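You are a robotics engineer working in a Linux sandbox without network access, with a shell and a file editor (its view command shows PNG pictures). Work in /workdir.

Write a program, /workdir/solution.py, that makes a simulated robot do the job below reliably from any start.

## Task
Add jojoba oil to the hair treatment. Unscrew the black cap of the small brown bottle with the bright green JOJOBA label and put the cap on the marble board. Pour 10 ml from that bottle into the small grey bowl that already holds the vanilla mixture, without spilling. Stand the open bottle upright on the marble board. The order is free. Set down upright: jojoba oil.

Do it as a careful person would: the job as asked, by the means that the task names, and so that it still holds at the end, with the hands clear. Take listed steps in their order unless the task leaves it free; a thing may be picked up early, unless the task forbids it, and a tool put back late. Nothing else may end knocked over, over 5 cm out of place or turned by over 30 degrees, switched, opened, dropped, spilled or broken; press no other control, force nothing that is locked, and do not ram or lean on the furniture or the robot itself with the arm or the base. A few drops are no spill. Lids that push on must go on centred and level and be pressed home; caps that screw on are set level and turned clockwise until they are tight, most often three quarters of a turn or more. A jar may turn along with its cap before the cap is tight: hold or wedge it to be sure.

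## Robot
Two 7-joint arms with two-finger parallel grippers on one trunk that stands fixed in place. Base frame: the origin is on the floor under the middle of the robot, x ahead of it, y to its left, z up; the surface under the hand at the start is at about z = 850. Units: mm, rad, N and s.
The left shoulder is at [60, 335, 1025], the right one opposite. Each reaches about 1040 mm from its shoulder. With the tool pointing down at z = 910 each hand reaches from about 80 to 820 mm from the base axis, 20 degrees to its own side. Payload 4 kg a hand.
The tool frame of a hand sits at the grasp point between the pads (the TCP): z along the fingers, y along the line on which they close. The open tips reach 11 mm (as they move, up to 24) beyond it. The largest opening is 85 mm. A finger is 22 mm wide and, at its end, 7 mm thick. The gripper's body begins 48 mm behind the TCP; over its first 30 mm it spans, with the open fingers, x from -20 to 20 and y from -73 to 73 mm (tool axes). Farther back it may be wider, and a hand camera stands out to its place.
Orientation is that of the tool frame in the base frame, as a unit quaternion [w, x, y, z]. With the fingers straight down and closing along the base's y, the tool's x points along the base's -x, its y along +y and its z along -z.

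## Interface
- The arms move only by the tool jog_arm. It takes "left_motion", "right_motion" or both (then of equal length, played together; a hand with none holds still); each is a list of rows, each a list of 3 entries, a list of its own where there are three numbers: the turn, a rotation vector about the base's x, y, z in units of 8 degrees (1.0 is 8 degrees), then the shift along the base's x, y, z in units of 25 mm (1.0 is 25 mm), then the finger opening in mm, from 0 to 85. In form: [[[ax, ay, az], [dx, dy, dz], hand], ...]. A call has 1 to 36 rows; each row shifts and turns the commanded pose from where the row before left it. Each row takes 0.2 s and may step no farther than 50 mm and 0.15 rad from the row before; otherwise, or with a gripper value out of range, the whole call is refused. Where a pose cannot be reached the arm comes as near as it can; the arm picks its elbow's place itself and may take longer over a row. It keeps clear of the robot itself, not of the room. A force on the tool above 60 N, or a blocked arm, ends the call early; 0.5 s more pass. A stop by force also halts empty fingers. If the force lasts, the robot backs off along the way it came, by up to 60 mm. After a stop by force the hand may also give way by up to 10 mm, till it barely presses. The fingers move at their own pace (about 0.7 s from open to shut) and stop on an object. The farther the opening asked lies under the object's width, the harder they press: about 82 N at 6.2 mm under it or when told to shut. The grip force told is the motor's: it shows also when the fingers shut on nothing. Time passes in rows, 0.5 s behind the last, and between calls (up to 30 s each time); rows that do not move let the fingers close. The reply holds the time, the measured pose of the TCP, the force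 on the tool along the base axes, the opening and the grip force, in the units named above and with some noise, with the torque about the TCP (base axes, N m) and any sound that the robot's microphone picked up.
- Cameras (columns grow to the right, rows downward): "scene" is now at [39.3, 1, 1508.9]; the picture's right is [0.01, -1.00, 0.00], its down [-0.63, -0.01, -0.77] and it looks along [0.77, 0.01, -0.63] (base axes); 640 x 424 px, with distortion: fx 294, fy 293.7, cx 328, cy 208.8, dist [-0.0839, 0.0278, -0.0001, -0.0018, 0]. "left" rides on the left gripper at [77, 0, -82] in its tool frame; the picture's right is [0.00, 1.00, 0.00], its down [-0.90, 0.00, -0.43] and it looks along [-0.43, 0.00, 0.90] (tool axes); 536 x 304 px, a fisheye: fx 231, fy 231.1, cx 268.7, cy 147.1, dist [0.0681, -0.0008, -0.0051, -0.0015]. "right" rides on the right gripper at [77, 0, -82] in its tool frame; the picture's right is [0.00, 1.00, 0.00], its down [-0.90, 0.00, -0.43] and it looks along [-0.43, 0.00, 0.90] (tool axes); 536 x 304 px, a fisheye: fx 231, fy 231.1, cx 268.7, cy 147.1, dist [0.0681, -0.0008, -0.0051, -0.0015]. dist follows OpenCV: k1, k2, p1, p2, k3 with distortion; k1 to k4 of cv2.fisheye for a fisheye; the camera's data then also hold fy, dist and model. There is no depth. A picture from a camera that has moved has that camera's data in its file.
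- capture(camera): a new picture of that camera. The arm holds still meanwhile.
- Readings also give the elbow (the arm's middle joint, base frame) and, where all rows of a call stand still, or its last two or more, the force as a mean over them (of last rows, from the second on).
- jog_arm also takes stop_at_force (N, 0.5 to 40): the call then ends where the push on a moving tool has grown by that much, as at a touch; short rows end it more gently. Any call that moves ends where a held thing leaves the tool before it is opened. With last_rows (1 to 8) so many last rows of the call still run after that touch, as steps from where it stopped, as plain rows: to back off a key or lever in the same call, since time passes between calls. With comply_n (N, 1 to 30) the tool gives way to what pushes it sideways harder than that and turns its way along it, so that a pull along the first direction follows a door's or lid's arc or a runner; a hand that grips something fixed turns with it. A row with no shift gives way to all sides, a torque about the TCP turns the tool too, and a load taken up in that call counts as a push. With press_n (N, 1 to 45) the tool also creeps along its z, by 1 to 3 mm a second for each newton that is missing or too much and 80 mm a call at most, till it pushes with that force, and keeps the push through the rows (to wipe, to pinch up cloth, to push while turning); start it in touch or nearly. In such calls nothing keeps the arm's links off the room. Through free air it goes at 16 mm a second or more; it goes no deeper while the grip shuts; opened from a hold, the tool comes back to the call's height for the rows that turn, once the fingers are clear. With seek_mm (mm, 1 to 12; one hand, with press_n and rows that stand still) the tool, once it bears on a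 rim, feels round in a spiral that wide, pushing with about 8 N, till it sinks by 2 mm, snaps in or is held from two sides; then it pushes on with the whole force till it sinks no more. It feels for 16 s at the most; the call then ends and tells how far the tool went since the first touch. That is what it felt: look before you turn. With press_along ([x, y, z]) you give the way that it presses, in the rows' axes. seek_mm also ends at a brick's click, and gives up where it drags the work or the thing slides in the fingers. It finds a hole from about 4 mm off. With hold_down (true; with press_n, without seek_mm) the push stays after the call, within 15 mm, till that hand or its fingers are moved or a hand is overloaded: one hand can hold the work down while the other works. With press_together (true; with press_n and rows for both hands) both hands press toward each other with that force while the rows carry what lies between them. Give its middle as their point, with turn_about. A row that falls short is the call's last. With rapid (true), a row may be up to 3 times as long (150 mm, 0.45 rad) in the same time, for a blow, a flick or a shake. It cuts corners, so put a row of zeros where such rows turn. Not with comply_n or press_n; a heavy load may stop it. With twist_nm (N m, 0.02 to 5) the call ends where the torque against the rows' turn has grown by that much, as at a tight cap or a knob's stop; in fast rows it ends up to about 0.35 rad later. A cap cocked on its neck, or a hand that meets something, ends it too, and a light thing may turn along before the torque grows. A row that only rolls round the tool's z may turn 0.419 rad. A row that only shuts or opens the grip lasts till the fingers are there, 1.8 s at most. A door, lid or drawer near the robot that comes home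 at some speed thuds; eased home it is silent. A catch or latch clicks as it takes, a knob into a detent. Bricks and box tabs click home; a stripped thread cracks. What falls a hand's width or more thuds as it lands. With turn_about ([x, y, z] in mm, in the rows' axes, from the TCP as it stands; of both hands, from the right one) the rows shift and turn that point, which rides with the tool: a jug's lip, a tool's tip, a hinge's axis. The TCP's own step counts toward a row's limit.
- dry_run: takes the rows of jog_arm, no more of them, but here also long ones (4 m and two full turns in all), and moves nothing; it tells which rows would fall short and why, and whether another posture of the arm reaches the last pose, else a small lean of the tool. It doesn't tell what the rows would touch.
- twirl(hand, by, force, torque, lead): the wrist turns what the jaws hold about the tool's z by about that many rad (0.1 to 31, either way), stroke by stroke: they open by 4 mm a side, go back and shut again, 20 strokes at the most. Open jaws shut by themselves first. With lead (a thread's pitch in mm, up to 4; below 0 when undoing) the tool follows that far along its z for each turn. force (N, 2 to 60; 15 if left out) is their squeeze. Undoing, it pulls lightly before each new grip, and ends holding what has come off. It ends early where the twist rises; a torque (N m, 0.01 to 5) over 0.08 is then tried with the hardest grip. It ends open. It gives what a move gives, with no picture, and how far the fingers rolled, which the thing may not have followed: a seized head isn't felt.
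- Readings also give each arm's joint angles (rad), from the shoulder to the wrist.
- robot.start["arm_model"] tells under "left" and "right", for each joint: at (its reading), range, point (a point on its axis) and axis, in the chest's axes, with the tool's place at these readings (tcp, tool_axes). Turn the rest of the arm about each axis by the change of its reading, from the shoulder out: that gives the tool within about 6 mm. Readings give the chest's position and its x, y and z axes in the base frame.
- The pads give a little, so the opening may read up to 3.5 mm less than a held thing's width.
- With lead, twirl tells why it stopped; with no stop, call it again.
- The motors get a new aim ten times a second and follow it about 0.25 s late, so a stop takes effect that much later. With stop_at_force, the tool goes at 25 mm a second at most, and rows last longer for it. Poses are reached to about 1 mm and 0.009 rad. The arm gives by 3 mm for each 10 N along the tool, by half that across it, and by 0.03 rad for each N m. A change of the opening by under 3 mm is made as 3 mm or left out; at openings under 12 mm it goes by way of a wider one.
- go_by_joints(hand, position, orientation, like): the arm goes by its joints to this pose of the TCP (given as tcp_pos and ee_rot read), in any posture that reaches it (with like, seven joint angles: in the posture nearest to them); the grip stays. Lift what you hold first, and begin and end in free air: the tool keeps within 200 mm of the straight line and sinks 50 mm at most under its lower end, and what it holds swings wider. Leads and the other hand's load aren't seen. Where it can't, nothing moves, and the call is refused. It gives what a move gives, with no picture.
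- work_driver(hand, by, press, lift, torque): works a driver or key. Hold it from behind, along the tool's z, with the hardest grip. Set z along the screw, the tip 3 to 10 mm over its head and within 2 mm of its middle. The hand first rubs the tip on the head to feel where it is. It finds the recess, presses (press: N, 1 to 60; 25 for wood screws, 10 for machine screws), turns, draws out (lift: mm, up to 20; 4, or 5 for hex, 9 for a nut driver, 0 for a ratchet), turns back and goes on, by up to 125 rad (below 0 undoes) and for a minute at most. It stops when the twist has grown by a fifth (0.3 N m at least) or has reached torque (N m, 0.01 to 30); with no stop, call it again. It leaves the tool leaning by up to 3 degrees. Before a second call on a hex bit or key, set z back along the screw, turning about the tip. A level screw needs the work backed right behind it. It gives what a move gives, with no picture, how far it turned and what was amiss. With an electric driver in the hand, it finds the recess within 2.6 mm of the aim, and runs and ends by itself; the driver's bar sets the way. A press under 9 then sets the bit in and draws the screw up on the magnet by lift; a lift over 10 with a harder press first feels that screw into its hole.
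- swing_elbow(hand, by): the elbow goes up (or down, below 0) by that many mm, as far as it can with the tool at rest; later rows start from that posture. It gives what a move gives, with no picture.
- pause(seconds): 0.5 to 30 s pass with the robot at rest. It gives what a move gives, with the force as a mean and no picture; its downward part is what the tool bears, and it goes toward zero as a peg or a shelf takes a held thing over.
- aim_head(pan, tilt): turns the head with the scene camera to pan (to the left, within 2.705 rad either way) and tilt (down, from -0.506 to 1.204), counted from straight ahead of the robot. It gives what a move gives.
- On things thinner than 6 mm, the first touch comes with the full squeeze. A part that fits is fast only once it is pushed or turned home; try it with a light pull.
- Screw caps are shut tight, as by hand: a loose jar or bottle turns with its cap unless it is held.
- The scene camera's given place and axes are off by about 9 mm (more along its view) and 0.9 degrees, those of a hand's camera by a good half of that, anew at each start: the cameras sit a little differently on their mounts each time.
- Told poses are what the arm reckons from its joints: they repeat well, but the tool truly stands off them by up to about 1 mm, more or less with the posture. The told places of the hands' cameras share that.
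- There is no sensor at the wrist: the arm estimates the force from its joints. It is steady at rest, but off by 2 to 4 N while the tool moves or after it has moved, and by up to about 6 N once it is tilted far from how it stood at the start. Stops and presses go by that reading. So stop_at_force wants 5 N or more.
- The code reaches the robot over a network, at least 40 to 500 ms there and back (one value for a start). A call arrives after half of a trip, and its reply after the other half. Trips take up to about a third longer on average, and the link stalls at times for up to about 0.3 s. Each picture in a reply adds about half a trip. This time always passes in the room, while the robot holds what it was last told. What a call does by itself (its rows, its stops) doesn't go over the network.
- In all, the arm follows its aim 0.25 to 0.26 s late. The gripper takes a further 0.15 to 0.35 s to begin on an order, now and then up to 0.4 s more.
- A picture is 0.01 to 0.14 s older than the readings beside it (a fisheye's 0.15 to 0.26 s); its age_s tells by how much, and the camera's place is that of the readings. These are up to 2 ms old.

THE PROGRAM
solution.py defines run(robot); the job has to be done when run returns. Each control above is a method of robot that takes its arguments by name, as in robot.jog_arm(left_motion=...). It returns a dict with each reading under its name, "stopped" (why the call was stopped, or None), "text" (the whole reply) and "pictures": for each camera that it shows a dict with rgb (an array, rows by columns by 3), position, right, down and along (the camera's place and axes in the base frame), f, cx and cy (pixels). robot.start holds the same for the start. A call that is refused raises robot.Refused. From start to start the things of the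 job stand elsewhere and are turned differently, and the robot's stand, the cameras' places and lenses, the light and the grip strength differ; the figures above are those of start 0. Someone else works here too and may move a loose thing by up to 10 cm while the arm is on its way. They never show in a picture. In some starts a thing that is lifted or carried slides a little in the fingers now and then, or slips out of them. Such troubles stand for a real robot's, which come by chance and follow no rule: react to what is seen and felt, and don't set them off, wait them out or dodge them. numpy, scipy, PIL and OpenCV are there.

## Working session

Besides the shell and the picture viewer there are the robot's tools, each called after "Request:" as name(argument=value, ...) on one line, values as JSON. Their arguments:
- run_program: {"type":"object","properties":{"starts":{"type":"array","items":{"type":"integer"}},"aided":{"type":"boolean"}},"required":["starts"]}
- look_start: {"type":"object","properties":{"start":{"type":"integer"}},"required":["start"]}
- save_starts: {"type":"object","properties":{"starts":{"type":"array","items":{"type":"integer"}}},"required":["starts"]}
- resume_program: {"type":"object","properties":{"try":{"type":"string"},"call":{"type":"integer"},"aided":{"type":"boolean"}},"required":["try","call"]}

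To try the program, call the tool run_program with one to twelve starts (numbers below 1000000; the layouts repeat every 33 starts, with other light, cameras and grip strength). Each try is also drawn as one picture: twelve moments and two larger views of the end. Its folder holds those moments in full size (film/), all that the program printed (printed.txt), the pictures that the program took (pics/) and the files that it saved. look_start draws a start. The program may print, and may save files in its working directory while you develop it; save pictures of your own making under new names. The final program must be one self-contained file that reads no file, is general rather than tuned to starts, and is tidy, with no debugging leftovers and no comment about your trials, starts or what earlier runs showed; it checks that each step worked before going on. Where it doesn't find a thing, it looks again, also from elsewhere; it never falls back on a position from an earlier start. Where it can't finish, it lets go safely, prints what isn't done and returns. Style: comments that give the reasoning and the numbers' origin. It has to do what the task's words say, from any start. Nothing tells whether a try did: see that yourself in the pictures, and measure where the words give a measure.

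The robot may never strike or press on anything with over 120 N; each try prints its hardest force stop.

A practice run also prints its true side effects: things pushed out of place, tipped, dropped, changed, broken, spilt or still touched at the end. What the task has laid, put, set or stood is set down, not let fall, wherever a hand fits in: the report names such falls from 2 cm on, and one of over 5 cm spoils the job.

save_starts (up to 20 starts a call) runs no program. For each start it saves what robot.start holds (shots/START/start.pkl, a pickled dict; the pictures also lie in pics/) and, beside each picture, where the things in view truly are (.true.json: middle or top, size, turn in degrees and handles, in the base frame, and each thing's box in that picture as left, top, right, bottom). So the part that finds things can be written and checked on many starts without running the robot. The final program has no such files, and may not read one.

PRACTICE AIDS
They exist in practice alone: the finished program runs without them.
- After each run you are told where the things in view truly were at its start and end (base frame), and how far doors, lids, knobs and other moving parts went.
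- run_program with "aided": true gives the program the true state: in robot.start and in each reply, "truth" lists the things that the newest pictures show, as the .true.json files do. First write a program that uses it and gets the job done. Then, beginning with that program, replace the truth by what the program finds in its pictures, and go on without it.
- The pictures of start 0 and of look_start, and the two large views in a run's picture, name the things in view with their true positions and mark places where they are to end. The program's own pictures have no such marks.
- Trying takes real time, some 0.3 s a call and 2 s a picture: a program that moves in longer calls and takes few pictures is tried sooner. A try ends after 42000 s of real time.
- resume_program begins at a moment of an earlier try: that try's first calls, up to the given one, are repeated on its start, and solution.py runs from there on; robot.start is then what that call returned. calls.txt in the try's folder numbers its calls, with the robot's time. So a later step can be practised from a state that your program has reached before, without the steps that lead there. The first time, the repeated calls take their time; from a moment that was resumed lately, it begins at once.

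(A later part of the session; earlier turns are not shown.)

Request:
run_program(starts=[0,2,3,4,5,6,7,8,9,10,12,13], aided=true)

```text
start 0: the program ran to its end; ended at 210 s after 116 calls; force stops 0; side effects: none; picture: runs/012_start0/film.png
truly, at the start (base frame, mm): jojoba oil bottle middle [500.0, 130.0, 891.0], turned -90.0 degrees; marble board middle [781.0, -185.0, 859.0], turned -102.0 degrees; small mixing bowl middle [728.0, -178.0, 886.0], turned -102.0 degrees; bottle cap middle [500.0, 130.0, 928.0], turned -90.0 degrees; bottle cap middle [675.0, 390.0, 940.0], turned -72.0 degrees; funnel middle [668.0, -269.0, 963.0], turned -113.0 degrees; left table drawer middle [509.0, 300.0, 751.0], slid to 0.0 (shut 0.0, open 320.0); vanilla extract bottle middle [675.0, 390.0, 897.0], turned -72.0 degrees; cobalt dropper bottle middle [670.0, -264.0, 907.0], turned -102.0 degrees
truly, at the end (base frame, mm): jojoba oil bottle middle [858.0, -84.0, 909.0], turned -107.0 degrees; marble board middle [781.0, -185.0, 859.0], turned -102.0 degrees; small mixing bowl middle [728.0, -178.0, 886.0], turned -102.0 degrees; funnel middle [668.0, -269.0, 963.0], turned -113.0 degrees; cobalt dropper bottle middle [670.0, -264.0, 907.0], turned -102.0 degrees; tablespoon measure middle [759.0, -288.0, 871.0], turned 14.0 degrees; right bulb wall of the blue bottle middle [694.0, -339.0, 884.0], slid to -0.0 (shut 0.0, open 4.0); dropper middle [743.0, -345.0, 876.0], turned -94.0 degrees; bottle cap middle [799.0, -81.0, 875.0], turned -31.0 degrees; bottle cap middle [675.0, 390.0, 940.0], turned -72.0 degrees; vanilla extract bottle middle [675.0, 390.0, 897.0], turned -72.0 degrees; bottle cap middle [730.0, 480.0, 925.0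], turned -78.0 degrees; teaspoon measure middle [658.0, -485.0, 852.0], turned -8.0 degrees; bottle cap middle [695.0, 565.0, 925.0], turned -65.0 degrees; left table drawer middle [509.0, 300.0, 751.0], slid to 0.0 (shut 0.0, open 320.0); rosemary oil bottle middle [730.0, 480.0, 889.0], turned -78.0 degrees
truly, parts that move: left table drawer slides from 0 (shut) to 320 (open) mm: 0 at the start, 0 to 0 on the way, 0 at the end; left bulb wall of the serum bottle slides from 0 (shut) to 4 (open) mm: -0 at the start, -0 to -0 on the way, -0 at the end; right bulb wall of the serum bottle slides from 0 (shut) to 4 (open) mm: -0 at the start, -0 to -0 on the way, -0 at the end; right bulb wall of the blue bottle slides from 0 (shut) to 4 (open) mm: -0 at the start, -0 to -0 on the way, -0 at the end; left bulb wall of the blue bottle slides from 0 (shut) to 4 (open) mm: -0 at the start, -0 to -0 on the way, -0 at the end; right table drawer slides from 0 (shut) to 320 (open) mm: 0 at the start, 0 to 0 on the way, 0 at the end
pour -68 -65
onset 82.0

start 2: the program ran to its end; ended at 232 s after 113 calls; force stops 0; side effects: none; picture: runs/012_start2/film.png
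truly, at the start (base frame, mm): jojoba oil bottle middle [550.0, 30.0, 891.0], turned -90.0 degrees; marble board middle [643.0, -261.0, 859.0], turned 91.0 degrees; small mixing bowl middle [697.0, -256.0, 886.0], turned 91.0 degrees; bottle cap middle [550.0, 30.0, 928.0], turned -90.0 degrees; bottle cap middle [725.0, 290.0, 940.0], turned -72.0 degrees; left table drawer middle [559.0, 200.0, 751.0], slid to 0.0 (shut 0.0, open 320.0); dropper middle [643.0, -98.0, 876.0], turned 100.0 degrees; vanilla extract bottle middle [725.0, 290.0, 897.0], turned -72.0 degrees; funnel middle [734.0, -154.0, 963.0], turned 81.0 degrees; tablespoon measure middle [641.0, -157.0, 871.0], turned -153.0 degrees
truly, at the end (base frame, mm): jojoba oil bottle middle [640.0, -352.0, 909.0], turned -93.0 degrees; marble board middle [643.0, -261.0, 859.0], turned 91.0 degrees; small mixing bowl middle [697.0, -256.0, 886.0], turned 91.0 degrees; bottle cap middle [591.0, -260.0, 875.0], turned -60.0 degrees; funnel middle [734.0, -154.0, 963.0], turned 81.0 degrees; tablespoon measure middle [641.0, -157.0, 871.0], turned -153.0 degrees; cobalt dropper bottle middle [733.0, -159.0, 907.0], turned 91.0 degrees; dropper middle [643.0, -98.0, 876.0], turned 100.0 degrees; right bulb wall of the blue bottle middle [693.0, -92.0, 884.0], slid to -0.0 (shut 0.0, open 4.0); left bulb wall of the blue bottle middle [692.0, -87.0, 884.0], slid to -0.0 (shut 0.0, open 4.0); bottle cap middle [725.0, 290.0, 940.0], turned -72.0 degrees; left bulb wall of the serum bottle middle [691.0, 562.0, 948.0], slid to -0.0 (shut 0.0, open 4.0); right bulb wall of the serum bottle middle [689.0, 567.0, 948.0], slid to -0.0 (shut 0.0, open 4.0); bottle cap middle [745.0, 465.0, 925.0], turned -65.0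 degrees; vanilla extract bottle middle [725.0, 290.0, 897.0], turned -72.0 degrees; dropper middle [690.0, 565.0, 898.0], turned -70.0 degrees
truly, parts that move: left table drawer slides from 0 (shut) to 320 (open) mm: 0 at the start, 0 to 0 on the way, 0 at the end; left bulb wall of the serum bottle slides from 0 (shut) to 4 (open) mm: -0 at the start, -0 to -0 on the way, -0 at the end; right bulb wall of the serum bottle slides from 0 (shut) to 4 (open) mm: -0 at the start, -0 to -0 on the way, -0 at the end; right bulb wall of the blue bottle slides from 0 (shut) to 4 (open) mm: -0 at the start, -0 to -0 on the way, -0 at the end; left bulb wall of the blue bottle slides from 0 (shut) to 4 (open) mm: -0 at the start, -0 to -0 on the way, -0 at the end; right table drawer slides from 0 (shut) to 320 (open) mm: 0 at the start, 0 to 0 on the way, 0 at the end
pour 53 65
onset 80.5

start 3: the program ran to its end; ended at 198 s after 116 calls; force stops 0; side effects: none; picture: runs/012_start3/film.png
truly, at the start (base frame, mm): jojoba oil bottle middle [500.0, 80.0, 891.0], turned -90.0 degrees; marble board middle [769.0, -269.0, 859.0], turned -13.0 degrees; small mixing bowl middle [761.0, -322.0, 886.0], turned -13.0 degrees; bottle cap middle [500.0, 80.0, 928.0], turned -90.0 degrees; bottle cap middle [675.0, 340.0, 940.0], turned -72.0 degrees; vanilla extract bottle middle [675.0, 340.0, 897.0], turned -72.0 degrees; left table drawer middle [509.0, 250.0, 751.0], slid to 0.0 (shut 0.0, open 320.0); bottle cap middle [730.0, 430.0, 925.0], turned -78.0 degrees
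truly, at the end (base frame, mm): jojoba oil bottle middle [672.0, -269.0, 909.0], turned -102.0 degrees; marble board middle [769.0, -269.0, 859.0], turned -13.0 degrees; small mixing bowl middle [761.0, -322.0, 886.0], turned -13.0 degrees; funnel middle [851.0, -383.0, 963.0], turned -24.0 degrees; bottle cap middle [667.0, -192.0, 875.0], turned -49.0 degrees; cobalt dropper bottle middle [846.0, -381.0, 907.0], turned -13.0 degrees; tablespoon measure middle [872.0, -292.0, 871.0], turned 103.0 degrees; bottle cap middle [675.0, 340.0, 940.0], turned -72.0 degrees; right bulb wall of the blue bottle middle [922.0, -358.0, 884.0], slid to -0.0 (shut 0.0, open 4.0); dropper middle [928.0, -309.0, 876.0], turned -5.0 degrees; vanilla extract bottle middle [675.0, 340.0, 897.0], turned -72.0 degrees; left bulb wall of the blue bottle middle [927.0, -359.0, 884.0], slid to -0.0 (shut 0.0, open 4.0); teaspoon measure middle [658.0, -535.0, 852.0], turned -8.0 degrees; bottle cap middle [695.0, 515.0, 925.0], turned -65.0 degrees; bottle cap middle [730.0, 430.0, 925.0], turned -78.0 degrees; left bulb wall of the serum bottle middle [641.0, 612.0, 948.0], slid to -0.0 (shut 0.0, open 4.0)
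truly, parts that move: left table drawer slides from 0 (shut) to 320 (open) mm: 0 at the start, 0 to 0 on the way, 0 at the end; left bulb wall of the serum bottle slides from 0 (shut) to 4 (open) mm: -0 at the start, -0 to -0 on the way, -0 at the end; right bulb wall of the serum bottle slides from 0 (shut) to 4 (open) mm: -0 at the start, -0 to -0 on the way, -0 at the end; right bulb wall of the blue bottle slides from 0 (shut) to 4 (open) mm: -0 at the start, -0 to -0 on the way, -0 at the end; right table drawer slides from 0 (shut) to 320 (open) mm: 0 at the start, 0 to 0 on the way, 0 at the end; left bulb wall of the blue bottle slides from 0 (shut) to 4 (open) mm: -0 at the start, -0 to -0 on the way, -0 at the end
pour -45 -65
onset 82.0

start 4: the program ran to its end; ended at 211 s after 113 calls; force stops 0; side effects: none; picture: runs/012_start4/film.png
truly, at the start (base frame, mm): jojoba oil bottle middle [550.0, 30.0, 891.0], turned -90.0 degrees; marble board middle [673.0, -316.0, 859.0], turned 23.0 degrees; small mixing bowl middle [698.0, -363.0, 886.0], turned 23.0 degrees; bottle cap middle [550.0, 30.0, 928.0], turned -90.0 degrees
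truly, at the end (base frame, mm): jojoba oil bottle middle [591.0, -361.0, 909.0], turned -135.0 degrees; marble board middle [673.0, -316.0, 859.0], turned 23.0 degrees; small mixing bowl middle [698.0, -363.0, 886.0], turned 23.0 degrees; bottle cap middle [609.0, -236.0, 875.0], turned -49.0 degrees; funnel middle [807.0, -358.0, 963.0], turned 13.0 degrees; tablespoon measure middle [768.0, -273.0, 871.0], turned 140.0 degrees; cobalt dropper bottle middle [801.0, -360.0, 907.0], turned 23.0 degrees; dropper middle [824.0, -253.0, 876.0], turned 32.0 degrees; right bulb wall of the blue bottle middle [848.0, -296.0, 884.0], slid to -0.0 (shut 0.0, open 4.0); bottle cap middle [725.0, 290.0, 940.0], turned -72.0 degrees; left bulb wall of the blue bottle middle [852.0, -293.0, 884.0], slid to -0.0 (shut 0.0, open 4.0); teaspoon measure middle [708.0, -585.0, 852.0], turned -8.0 degrees; bottle cap middle [745.0, 465.0, 925.0], turned -65.0 degrees; vanilla extract bottle middle [725.0, 290.0, 897.0], turned -72.0 degrees; dropper middle [690.0, 565.0, 898.0], turned -70.0 degrees; right table drawer middle [558.0, -500.0, 751.0], slid to 0.0 (shut 0.0, open 320.0)
truly, parts that move: left bulb wall of the serum bottle slides from 0 (shut) to 4 (open) mm: -0 at the start, -0 to -0 on the way, -0 at the end; left table drawer slides from 0 (shut) to 320 (open) mm: 0 at the start, 0 to 0 on the way, 0 at the end; right table drawer slides from 0 (shut) to 320 (open) mm: 0 at the start, 0 to 0 on the way, 0 at the end; right bulb wall of the blue bottle slides from 0 (shut) to 4 (open) mm: -0 at the start, -0 to -0 on the way, -0 at the end; right bulb wall of the serum bottle slides from 0 (shut) to 4 (open) mm: -0 at the start, -0 to -0 on the way, -0 at the end;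 left bulb wall of the blue bottle slides from 0 (shut) to 4 (open) mm: -0 at the start, -0 to -0 on the way, -0 at the end
pour 44 65
onset 80.5

start 5: the program ran to its end; ended at 206 s after 116 calls; force stops 0; side effects: none; picture: runs/012_start5/film.png
truly, at the start (base frame, mm): jojoba oil bottle middle [500.0, 80.0, 891.0], turned -90.0 degrees; marble board middle [621.0, -217.0, 859.0], turned 101.0 degrees; small mixing bowl middle [672.0, -202.0, 886.0], turned 101.0 degrees; bottle cap middle [500.0, 80.0, 928.0], turned -90.0 degrees; funnel middle [690.0, -94.0, 963.0], turned 91.0 degrees; tablespoon measure middle [599.0, -114.0, 871.0], turned -142.0 degrees; dropper middle [590.0, -56.0, 876.0], turned 110.0 degrees
truly, at the end (base frame, mm): jojoba oil bottle middle [635.0, -306.0, 909.0], turned -84.0 degrees; marble board middle [621.0, -217.0, 859.0], turned 101.0 degrees; small mixing bowl middle [672.0, -202.0, 886.0], turned 101.0 degrees; bottle cap middle [554.0, -213.0, 875.0], turned -51.0 degrees; funnel middle [690.0, -94.0, 963.0], turned 91.0 degrees; tablespoon measure middle [599.0, -114.0, 871.0], turned -142.0 degrees; cobalt dropper bottle middle [690.0, -100.0, 907.0], turned 101.0 degrees; dropper middle [590.0, -56.0, 876.0], turned 110.0 degrees; bottle cap middle [675.0, 340.0, 940.0], turned -72.0 degrees; right bulb wall of the blue bottle middle [637.0, -41.0, 884.0], slid to -0.0 (shut 0.0, open 4.0); left bulb wall of the blue bottle middle [636.0, -36.0, 884.0], slid to -0.0 (shut 0.0, open 4.0); vanilla extract bottle middle [675.0, 340.0, 897.0], turned -72.0 degrees; bottle cap middle [695.0, 515.0, 925.0], turned -65.0 degrees; bottle cap middle [730.0, 430.0, 925.0], turned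 -78.0 degrees; left bulb wall of the serum bottle middle [641.0, 612.0, 948.0], slid to -0.0 (shut 0.0, open 4.0); peppermint oil bottle middle [695.0, 515.0, 889.0], turned -65.0 degrees
truly, parts that move: left bulb wall of the serum bottle slides from 0 (shut) to 4 (open) mm: -0 at the start, -0 to -0 on the way, -0 at the end; right bulb wall of the serum bottle slides from 0 (shut) to 4 (open) mm: -0 at the start, -0 to -0 on the way, -0 at the end; left table drawer slides from 0 (shut) to 320 (open) mm: 0 at the start, 0 to 0 on the way, 0 at the end; right bulb wall of the blue bottle slides from 0 (shut) to 4 (open) mm: -0 at the start, -0 to -0 on the way, -0 at the end; left bulb wall of the blue bottle slides from 0 (shut) to 4 (open) mm: -0 at the start, -0 to -0 on the way, -0 at the end; right table drawer slides from 0 (shut) to 320 (open) mm: 0 at the start, 0 to 0 on the way, 0 at the end
pour 58 65
onset 82.0

start 6: the program ran to its end; ended at 193 s after 116 calls; force stops 0; side effects: none; picture: runs/012_start6/film.png
truly, at the start (base frame, mm): jojoba oil bottle middle [500.0, 130.0, 891.0], turned -90.0 degrees; marble board middle [818.0, -138.0, 859.0], turned -94.0 degrees; small mixing bowl middle [764.0, -138.0, 886.0], turned -94.0 degrees; bottle cap middle [500.0, 130.0, 928.0], turned -90.0 degrees; funnel middle [717.0, -237.0, 963.0], turned -105.0 degrees; cobalt dropper bottle middle [719.0, -232.0, 907.0], turned -94.0 degrees
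truly, at the end (base frame, mm): jojoba oil bottle middle [878.0, -13.0, 909.0], turned -85.0 degrees; marble board middle [818.0, -138.0, 859.0], turned -94.0 degrees; small mixing bowl middle [764.0, -138.0, 886.0], turned -94.0 degrees; funnel middle [717.0, -237.0, 963.0], turned -105.0 degrees; cobalt dropper bottle middle [719.0, -232.0, 907.0], turned -94.0 degrees; tablespoon measure middle [811.0, -243.0, 871.0], turned 22.0 degrees; right bulb wall of the blue bottle middle [753.0, -302.0, 884.0], slid to -0.0 (shut 0.0, open 4.0); bottle cap middle [821.0, -35.0, 875.0], turned -22.0 degrees; dropper middle [803.0, -301.0, 876.0], turned -86.0 degrees; bottle cap middle [675.0, 390.0, 940.0], turned -72.0 degrees; vanilla extract bottle middle [675.0, 390.0, 897.0], turned -72.0 degrees; bottle cap middle [730.0, 480.0, 925.0], turned -78.0 degrees; left table drawer middle [509.0, 300.0, 751.0], slid to 0.0 (shut 0.0, open 320.0); rosemary oil bottle middle [730.0, 480.0, 889.0], turned -78.0 degrees; peppermint oil bottle middle [695.0, 565.0, 889.0], turned -65.0 degrees; teaspoon measure middle [658.0, -485.0, 852.0], turned -8.0 degrees
truly, parts that move: left table drawer slides from 0 (shut) to 320 (open) mm: 0 at the start, 0 to 0 on the way, 0 at the end; left bulb wall of the serum bottle slides from 0 (shut) to 4 (open) mm: -0 at the start, -0 to -0 on the way, -0 at the end; right bulb wall of the blue bottle slides from 0 (shut) to 4 (open) mm: -0 at the start, -0 to -0 on the way, -0 at the end; right bulb wall of the serum bottle slides from 0 (shut) to 4 (open) mm: -0 at the start, -0 to -0 on the way, -0 at the end; left bulb wall of the blue bottle slides from 0 (shut) to 4 (open) mm: -0 at the start, -0 to -0 on the way, -0 at the end
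pour -60 -65
onset 82.0

start 7: the program ran to its end; ended at 216 s after 113 calls; force stops 0; side effects: none; picture: runs/012_start7/film.png
truly, at the start (base frame, mm): jojoba oil bottle middle [500.0, 80.0, 891.0], turned -90.0 degrees; marble board middle [791.0, -182.0, 859.0], turned -61.0 degrees; small mixing bowl middle [746.0, -212.0, 886.0], turned -61.0 degrees; bottle cap middle [500.0, 80.0, 928.0], turned -90.0 degrees; bottle cap middle [675.0, 340.0, 940.0], turned -72.0 degrees; vanilla extract bottle middle [675.0, 340.0, 897.0], turned -72.0 degrees; left table drawer middle [509.0, 250.0, 751.0], slid to 0.0 (shut 0.0, open 320.0)
truly, at the end (base frame, mm): jojoba oil bottle middle [836.0, -80.0, 909.0], turned -128.0 degrees; marble board middle [791.0, -182.0, 859.0], turned -61.0 degrees; small mixing bowl middle [746.0, -212.0, 886.0], turned -61.0 degrees; funnel middle [761.0, -320.0, 963.0], turned -72.0 degrees; cobalt dropper bottle middle [759.0, -315.0, 907.0], turned -61.0 degrees; bottle cap middle [735.0, -95.0, 875.0], turned -32.0 degrees; tablespoon measure middle [842.0, -274.0, 871.0], turned 55.0 degrees; right bulb wall of the blue bottle middle [826.0, -355.0, 884.0], slid to -0.0 (shut 0.0, open 4.0); bottle cap middle [675.0, 340.0, 940.0], turned -72.0 degrees; left bulb wall of the blue bottle middle [829.0, -359.0, 884.0], slid to -0.0 (shut 0.0, open 4.0); dropper middle [867.0, -327.0, 876.0], turned -53.0 degrees; vanilla extract bottle middle [675.0, 340.0, 897.0], turned -72.0 degrees; bottle cap middle [695.0, 515.0, 925.0], turned -65.0 degrees; bottle cap middle [730.0, 430.0, 925.0], turned -78.0 degrees; peppermint oil bottle middle [695.0, 515.0, 889.0], turned -65.0 degrees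; rosemary oil bottle middle [730.0, 430.0, 889.0], turned -78.0 degrees
truly, parts that move: left table drawer slides from 0 (shut) to 320 (open) mm: 0 at the start, 0 to 0 on the way, 0 at the end; left bulb wall of the serum bottle slides from 0 (shut) to 4 (open) mm: -0 at the start, -0 to -0 on the way, -0 at the end; right bulb wall of the serum bottle slides from 0 (shut) to 4 (open) mm: -0 at the start, -0 to -0 on the way, -0 at the end; right bulb wall of the blue bottle slides from 0 (shut) to 4 (open) mm: -0 at the start, -0 to -0 on the way, -0 at the end; left bulb wall of the blue bottle slides from 0 (shut) to 4 (open) mm: -0 at the start, -0 to -0 on the way, -0 at the end
pour -36 -65
onset 80.5

start 8: the program ran to its end; ended at 204 s after 116 calls; force stops 0; side effects: none; picture: runs/012_start8/film.png
truly, at the start (base frame, mm): jojoba oil bottle middle [500.0, 30.0, 891.0], turned -90.0 degrees; marble board middle [811.0, -67.0, 859.0], turned -91.0 degrees; small mixing bowl middle [757.0, -71.0, 886.0], turned -91.0 degrees; bottle cap middle [500.0, 30.0, 928.0], turned -90.0 degrees; funnel middle [716.0, -172.0, 963.0], turned -101.0 degrees; cobalt dropper bottle middle [717.0, -166.0, 907.0], turned -91.0 degrees; bottle cap middle [675.0, 290.0, 940.0], turned -72.0 degrees
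truly, at the end (base frame, mm): jojoba oil bottle middle [878.0, 45.0, 909.0], turned -93.0 degrees; marble board middle [811.0, -67.0, 859.0], turned -91.0 degrees; small mixing bowl middle [757.0, -71.0, 886.0], turned -91.0 degrees; funnel middle [716.0, -172.0, 963.0], turned -101.0 degrees; cobalt dropper bottle middle [717.0, -166.0, 907.0], turned -91.0 degrees; tablespoon measure middle [810.0, -172.0, 871.0], turned 25.0 degrees; right bulb wall of the blue bottle middle [756.0, -235.0, 884.0], slid to -0.0 (shut 0.0, open 4.0); left bulb wall of the blue bottle middle [757.0, -240.0, 884.0], slid to -0.0 (shut 0.0, open 4.0); bottle cap middle [805.0, 37.0, 875.0], turned -32.0 degrees; dropper middle [805.0, -231.0, 876.0], turned -82.0 degrees; bottle cap middle [675.0, 290.0, 940.0], turned -72.0 degrees; bottle cap middle [695.0, 465.0, 925.0], turned -65.0 degrees; vanilla extract bottle middle [675.0, 290.0, 897.0], turned -72.0 degrees; bottle cap middle [730.0, 380.0, 925.0], turned -78.0 degrees; dropper middle [640.0, 565.0, 898.0], turned -70.0 degrees; peppermint oil bottle middle [695.0, 465.0, 889.0], turned -65.0 degrees
truly, parts that move: left bulb wall of the serum bottle slides from 0 (shut) to 4 (open) mm: -0 at the start, -0 to -0 on the way, -0 at the end; left table drawer slides from 0 (shut) to 320 (open) mm: 0 at the start, 0 to 0 on the way, 0 at the end; right bulb wall of the serum bottle slides from 0 (shut) to 4 (open) mm: -0 at the start, -0 to -0 on the way, -0 at the end; right bulb wall of the blue bottle slides from 0 (shut) to 4 (open) mm: -0 at the start, -0 to -0 on the way, -0 at the end; left bulb wall of the blue bottle slides from 0 (shut) to 4 (open) mm: -0 at the start, -0 to -0 on the way, -0 at the end
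pour -55 -65
onset 82.0

start 9: the program ran to its end; ended at 244 s after 462 calls; force stops 1, the hardest at 74 N; side effects: jojoba oil is still touched; picture: runs/012_start9/film.png
truly, at the start (base frame, mm): jojoba oil bottle middle [600.0, 30.0, 891.0], turned -90.0 degrees; marble board middle [694.0, -270.0, 859.0], turned 24.0 degrees; small mixing bowl middle [719.0, -317.0, 886.0], turned 24.0 degrees; bottle cap middle [600.0, 30.0, 928.0], turned -90.0 degrees; bottle cap middle [775.0, 290.0, 940.0], turned -72.0 degrees; left table drawer middle [609.0, 200.0, 751.0], slid to 0.0 (shut 0.0, open 320.0); vanilla extract bottle middle [775.0, 290.0, 897.0], turned -72.0 degrees
truly, at the end (base frame, mm): jojoba oil bottle middle [603.0, -234.0, 1048.0], turned -75.0 degrees; marble board middle [694.0, -270.0, 859.0], turned 24.0 degrees; small mixing bowl middle [719.0, -317.0, 886.0], turned 24.0 degrees; bottle cap middle [597.0, -189.0, 875.0], turned -43.0 degrees; funnel middle [829.0, -311.0, 963.0], turned 14.0 degrees; tablespoon measure middle [789.0, -226.0, 871.0], turned 141.0 degrees; cobalt dropper bottle middle [823.0, -312.0, 907.0], turned 24.0 degrees; dropper middle [844.0, -205.0, 876.0], turned 33.0 degrees; right bulb wall of the blue bottle middle [869.0, -248.0, 884.0], slid to -0.0 (shut 0.0, open 4.0); right table drawer middle [608.0, -500.0, 751.0], slid to 0.0 (shut 0.0, open 320.0); teaspoon measure middle [758.0, -586.0, 852.0], turned -8.0 degrees
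truly, parts that move: left table drawer slides from 0 (shut) to 320 (open) mm: 0 at the start, 0 to 0 on the way, 0 at the end; left bulb wall of the serum bottle slides from 0 (shut) to 4 (open) mm: -0 at the start, -0 to -0 on the way, -0 at the end; right bulb wall of the serum bottle slides from 0 (shut) to 4 (open) mm: -0 at the start, -0 to -0 on the way, -0 at the end; right table drawer slides from 0 (shut) to 320 (open) mm: 0 at the start, 0 to 0 on the way, 0 at the end; right bulb wall of the blue bottle slides from 0 (shut) to 4 (open) mm: -0 at the start, -0 to -0 on the way, -0 at the end
 the arm reaches the last pose)
454 dry pour:487 right hand would fall short: row 1 (row 1: the arm would meet the other arm; short by 49.0 mm and 0.0 rad; another posture of the arm reaches the last pose)
455 dry pour:487 right hand would fall short: row 1 (row 1: the arm would meet the other arm; short by 49.0 mm and 0.0 rad; another posture of the arm reaches the last pose)
456 dry pour:487 right hand would fall short: row 1, 2 (row 1: the arm would meet the other arm; short by 49.0 mm and 0.0 rad; another posture of the arm reaches the last pose)
457 dry pour:487 right hand would fall short: row 1 (row 1: the arm would meet the other arm; short by 49.0 mm and 0.0 rad; another posture of the arm reaches the last pose)
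458 dry pour:487 right hand would fall short: row 1, 2 (row 1: the arm would meet the other arm; short by 49.0 mm and 0.0 rad; another posture of the arm reaches the last pose)
459 dry pour:487 right hand would fall short: row 1 (row 1: the arm would meet the other arm; short by 49.0 mm and 0.0 rad; another posture of the arm reaches the last pose)
460 dry pour:487 right hand would fall short: row 1, 2 (row 1: the arm would meet the other arm; short by 49.0 mm and 0.0 rad; another posture of the arm reaches the last pose)
461 dry pour:487 right hand would fall short: row 1 (row 1: the arm would meet the other arm; short by 49.0 mm and 0.0 rad; another posture of the arm reaches the last pose)
pour no way to pour
462 jog_arm  right t 243.5 [594.0, -241.1, 1040.7] w 32.0 q [-1.0, 0.5, -1.3, 2.1, 1.4, 0.1, -0.8] ['stops so far: 4, the hardest at 74 N', 'stopped in row 5 (right hand): the force on the tool passed its limit at 74 N (the readings are from after t
Traceback (most recent call last):
  File "solution.py", line 652, in run
    try: _run(r)
         ~~~~^^^
  File "solution.py", line 624, in run
    Job(robot).work()
    ~~~~~~~~~~~~~~~^^
  File "solution.py", line 619, in work
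    self.right.go(looking_at(self.board.centre, bearing(self.board.centre - SHOULDER["right"]) / 2, 50, 380), step=40)
    ~~~~~~~~~~~~~^^^^^^^^^^^^^^^^^^^^^^^^^^^^^^^^^^^^^^^^^^^^^^^^^^^^^^^^^^^^^^^^^^^^^^^^^^^^^^^^^^^^^^^^^^^^^^^^^^^^^
  File "solution.py", line 302, in go
    raise Trouble(f"the {self.side} arm stopped: {stopped}")
<run_path>.Trouble: the right arm stopped: stopped in row 5 (right hand): the force on the tool passed its limit at 74 N (the readings are from after the stop) (hand on the other arm); the commanded pose is now the measured one

start 10: the program ran to its end; ended at 221 s after 113 calls; force stops 0; side effects: none; picture: runs/012_start10/film.png
truly, at the start (base frame, mm): jojoba oil bottle middle [600.0, 30.0, 891.0], turned -90.0 degrees; marble board middle [728.0, -241.0, 859.0], turned 94.0 degrees; small mixing bowl middle [781.0, -233.0, 886.0], turned 94.0 degrees; bottle cap middle [600.0, 30.0, 928.0], turned -90.0 degrees; tablespoon measure middle [719.0, -136.0, 871.0], turned -149.0 degrees
truly, at the end (base frame, mm): jojoba oil bottle middle [729.0, -333.0, 909.0], turned -102.0 degrees; marble board middle [728.0, -241.0, 859.0], turned 94.0 degrees; small mixing bowl middle [781.0, -233.0, 886.0], turned 94.0 degrees; bottle cap middle [646.0, -255.0, 875.0], turned -49.0 degrees; funnel middle [812.0, -128.0, 963.0], turned 84.0 degrees; tablespoon measure middle [719.0, -136.0, 871.0], turned -149.0 degrees; cobalt dropper bottle middle [811.0, -133.0, 907.0], turned 94.0 degrees; dropper middle [718.0, -77.0, 876.0], turned 103.0 degrees; right bulb wall of the blue bottle middle [767.0, -69.0, 884.0], slid to -0.0 (shut 0.0, open 4.0); left bulb wall of the blue bottle middle [765.0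, -64.0, 884.0], slid to -0.0 (shut 0.0, open 4.0); bottle cap middle [775.0, 290.0, 940.0], turned -72.0 degrees; left bulb wall of the serum bottle middle [741.0, 563.0, 948.0], slid to -0.0 (shut 0.0, open 4.0); right bulb wall of the serum bottle middle [739.0, 567.0, 948.0], slid to -0.0 (shut 0.0, open 4.0); vanilla extract bottle middle [775.0, 290.0, 897.0], turned -72.0 degrees; bottle cap middle [795.0, 465.0, 925.0], turned -65.0 degrees; dropper middle [740.0, 565.0, 898.0], turned -70.0 degrees
truly, parts that move: left bulb wall of the serum bottle slides from 0 (shut) to 4 (open) mm: -0 at the start, -0 to -0 on the way, -0 at the end; right bulb wall of the serum bottle slides from 0 (shut) to 4 (open) mm: -0 at the start, -0 to -0 on the way, -0 at the end; right bulb wall of the blue bottle slides from 0 (shut) to 4 (open) mm: -0 at the start, -0 to -0 on the way, -0 at the end; left table drawer slides from 0 (shut) to 320 (open) mm: 0 at the start, 0 to 0 on the way, 0 at the end; left bulb wall of the blue bottle slides from 0 (shut) to 4 (open) mm: -0 at the start, -0 to -0 on the way, -0 at the end; right table drawer slides from 0 (shut) to 320 (open) mm: 0 at the start, 0 to 0 on the way, 0 at the end
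pour 54 65
onset 80.5

start 12: the program ran to its end; ended at 227 s after 117 calls; force stops 0; side effects: none; picture: runs/012_start12/film.png
truly, at the start (base frame, mm): jojoba oil bottle middle [550.0, 130.0, 891.0], turned -90.0 degrees; marble board middle [659.0, -135.0, 859.0], turned 179.0 degrees; small mixing bowl middle [655.0, -81.0, 886.0], turned 179.0 degrees; funnel middle [554.0, -41.0, 963.0], turned 169.0 degrees; left bulb wall of the blue bottle middle [486.0, -81.0, 884.0], slid to -0.0 (shut 0.0, open 4.0); dropper middle [495.0, -130.0, 876.0], turned -172.0 degrees; cobalt dropper bottle middle [559.0, -42.0, 907.0], turned 179.0 degrees; tablespoon measure middle [554.0, -134.0, 871.0], turned -64.0 degrees; bottle cap middle [550.0, 130.0, 928.0], turned -90.0 degrees
truly, at the end (base frame, mm): jojoba oil bottle middle [760.0, -190.0, 909.0], turned -66.0 degrees; marble board middle [659.0, -135.0, 859.0], turned 179.0 degrees; small mixing bowl middle [655.0, -81.0, 886.0], turned 179.0 degrees; funnel middle [554.0, -41.0, 963.0], turned 169.0 degrees; tablespoon measure middle [554.0, -134.0, 871.0], turned -64.0 degrees; cobalt dropper bottle middle [559.0, -42.0, 907.0], turned 179.0 degrees; dropper middle [495.0, -130.0, 876.0], turned -172.0 degrees; right bulb wall of the blue bottle middle [491.0, -81.0, 884.0], slid to -0.0 (shut 0.0, open 4.0); left bulb wall of the blue bottle middle [486.0, -81.0, 884.0], slid to -0.0 (shut 0.0, open 4.0); bottle cap middle [625.0, -228.0, 875.0], turned -16.0 degrees; bottle cap middle [725.0, 390.0, 940.0], turned -72.0 degrees; vanilla extract bottle middle [725.0, 390.0, 897.0], turned -72.0 degrees; left table drawer middle [559.0, 300.0, 751.0], slid to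 0.0 (shut 0.0, open 320.0); bottle cap middle [780.0, 480.0, 925.0], turned -78.0 degrees; bottle cap middle [745.0, 565.0, 925.0], turned -65.0 degrees; right table drawer middle [558.0, -400.0, 751.0], slid to 0.0 (shut 0.0, open 320.0)
truly, parts that move: left bulb wall of the blue bottle slides from 0 (shut) to 4 (open) mm: -0 at the start, -0 to -0 on the way, -0 at the end; left table drawer slides from 0 (shut) to 320 (open) mm: 0 at the start, 0 to 0 on the way, 0 at the end; left bulb wall of the serum bottle slides from 0 (shut) to 4 (open) mm: -0 at the start, -0 to -0 on the way, -0 at the end; right bulb wall of the blue bottle slides from 0 (shut) to 4 (open) mm: -0 at the start, -0 to -0 on the way, -0 at the end; right table drawer slides from 0 (shut) to 320 (open) mm: 0 at the start, 0 to 0 on the way, 0 at the end
37 jog_arm put_cap:453 left t 114.1 [623.7, -204.1, 903.6] w 18.0 q [0.5, 1.2, -1.1, 0.7, 1.1, 1.3, -0.3] ['stopped in row 3 (left hand): the held thing left the tool; the commanded pose is now the measured one']
put_cap the left arm stopped: stopped in row 3 (left hand): the held thing left the tool; the commanded pose is now the measured one
pour 99 65
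onset 80.5

start 13: the program ran to its end; ended at 168 s after 163 calls; force stops 0; side effects: blue bottle tipped; funnel tipped; blue bottle was pushed out of place; funnel was pushed out of place; jojoba oil is still touched; picture: runs/012_start13/film.png
truly, at the start (base frame, mm): jojoba oil bottle middle [550.0, 130.0, 891.0], turned -90.0 degrees; marble board middle [628.0, -84.0, 859.0], turned -171.0 degrees; small mixing bowl middle [616.0, -32.0, 886.0], turned -171.0 degrees; bottle cap middle [550.0, 130.0, 928.0], turned -90.0 degrees; funnel middle [509.0, -9.0, 963.0], turned 178.0 degrees; left bulb wall of the blue bottle middle [449.0, -60.0, 884.0], slid to -0.0 (shut 0.0, open 4.0); right bulb wall of the blue bottle middle [454.0, -59.0, 884.0], slid to -0.0 (shut 0.0, open 4.0); cobalt dropper bottle middle [515.0, -9.0, 907.0], turned -171.0 degrees; dropper middle [466.0, -107.0, 876.0], turned -163.0 degrees; tablespoon measure middle [525.0, -101.0, 871.0], turned -55.0 degrees; left table drawer middle [559.0, 300.0, 751.0], slid to 0.0 (shut 0.0, open 320.0); vanilla extract bottle middle [725.0, 390.0, 897.0], turned -72.0 degrees
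truly, at the end (base frame, mm): jojoba oil bottle middle [504.0, -69.0, 1101.0], turned -90.0 degrees; marble board middle [628.0, -84.0, 859.0], turned -171.0 degrees; small mixing bowl middle [616.0, -32.0, 886.0], turned -171.0 degrees; funnel middle [579.0, -104.0, 898.0], turned -152.0 degrees; cobalt dropper bottle middle [546.0, -54.0, 886.0], turned -146.0 degrees; tablespoon measure middle [525.0, -101.0, 871.0], turned -55.0 degrees; bottle cap middle [644.0, -136.0, 875.0], turned -57.0 degrees; dropper middle [466.0, -107.0, 876.0], turned -163.0 degrees; left bulb wall of the blue bottle middle [449.0, -60.0, 884.0], slid to -0.0 (shut 0.0, open 4.0); right table drawer middle [558.0, -400.0, 751.0], slid to 0.0 (shut 0.0, open 320.0); teaspoon measure middle [708.0, -485.0, 852.0], turned -8.0 degrees
truly, parts that move: left bulb wall of the blue bottle slides from 0 (shut) to 4 (open) mm: -0 at the start, -0 to -0 on the way, -0 at the end; right bulb wall of the blue bottle slides from 0 (shut) to 4 (open) mm: -0 at the start, -0 to -0 on the way, -0 at the end; left table drawer slides from 0 (shut) to 320 (open) mm: 0 at the start, 0 to 0 on the way, 0 at the end; left bulb wall of the serum bottle slides from 0 (shut) to 4 (open) mm: -0 at the start, -0 to -0 on the way, -0 at the end; right table drawer slides from 0 (shut) to 320 (open) mm: 0 at the start, 0 to 0 on the way, 0 at the end
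rt: row 1 (row 1: the arm would meet the other arm; short by 28.0 mm and 0.0 rad; another posture of the arm reaches the last pose)
155 dry pour:487 right hand would fall short: row 1 (row 1: the arm would meet the other arm; short by 28.0 mm and 0.0 rad; another posture of the arm reaches the last pose)
156 dry pour:487 right hand would fall short: row 1 (row 1: the arm would meet the other arm; short by 28.0 mm and 0.0 rad; another posture of the arm reaches the last pose)
157 dry pour:487 right hand would fall short: row 1 (row 1: the arm would meet the other arm; short by 28.0 mm and 0.0 rad; another posture of the arm reaches the last pose)
158 dry pour:487 right hand would fall short: row 1 (row 1: the arm would meet the other arm; short by 28.0 mm and 0.0 rad; another posture of the arm reaches the last pose)
159 dry pour:487 right hand would fall short: row 1 (row 1: the arm would meet the other arm; short by 28.0 mm and 0.0 rad; another posture of the arm reaches the last pose)
160 dry pour:487 right hand would fall short: row 1 (row 1: the arm would meet the other arm; short by 28.0 mm and 0.0 rad; another posture of the arm reaches the last pose)
161 dry pour:487 right hand would fall short: row 1 (row 1: the arm would meet the other arm; short by 28.0 mm and 0.0 rad; another posture of the arm reaches the last pose)
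162 dry pour:487 right hand would fall short: row 1 (row 1: the arm would meet the other arm; short by 28.0 mm and 0.0 rad; another posture of the arm reaches the last pose)
pour no way to pour
163 jog_arm  right t 167.8 [495.2, -70.1, 1102.0] w 32.0 q [0.4, 0.1, -0.3, 1.8, -2.8, -0.7, 2.5] ['the left forearm leant on something, up to 23 N', 'stops so far: 1', 'stopped in row 9 (right hand): the arm was blocked; the commanded pose is now 
Traceback (most recent call last):
  File "solution.py", line 652, in run
    try: _run(r)
         ~~~~^^^
  File "solution.py", line 624, in run
    Job(robot).work()
    ~~~~~~~~~~~~~~~^^
  File "solution.py", line 619, in work
    self.right.go(looking_at(self.board.centre, bearing(self.board.centre - SHOULDER["right"]) / 2, 50, 380), step=40)
    ~~~~~~~~~~~~~^^^^^^^^^^^^^^^^^^^^^^^^^^^^^^^^^^^^^^^^^^^^^^^^^^^^^^^^^^^^^^^^^^^^^^^^^^^^^^^^^^^^^^^^^^^^^^^^^^^^^
  File "solution.py", line 302, in go
    raise Trouble(f"the {self.side} arm stopped: {stopped}")
<run_path>.Trouble: the right arm stopped: stopped in row 9 (right hand): the arm was blocked; the commanded pose is now the measured one
```

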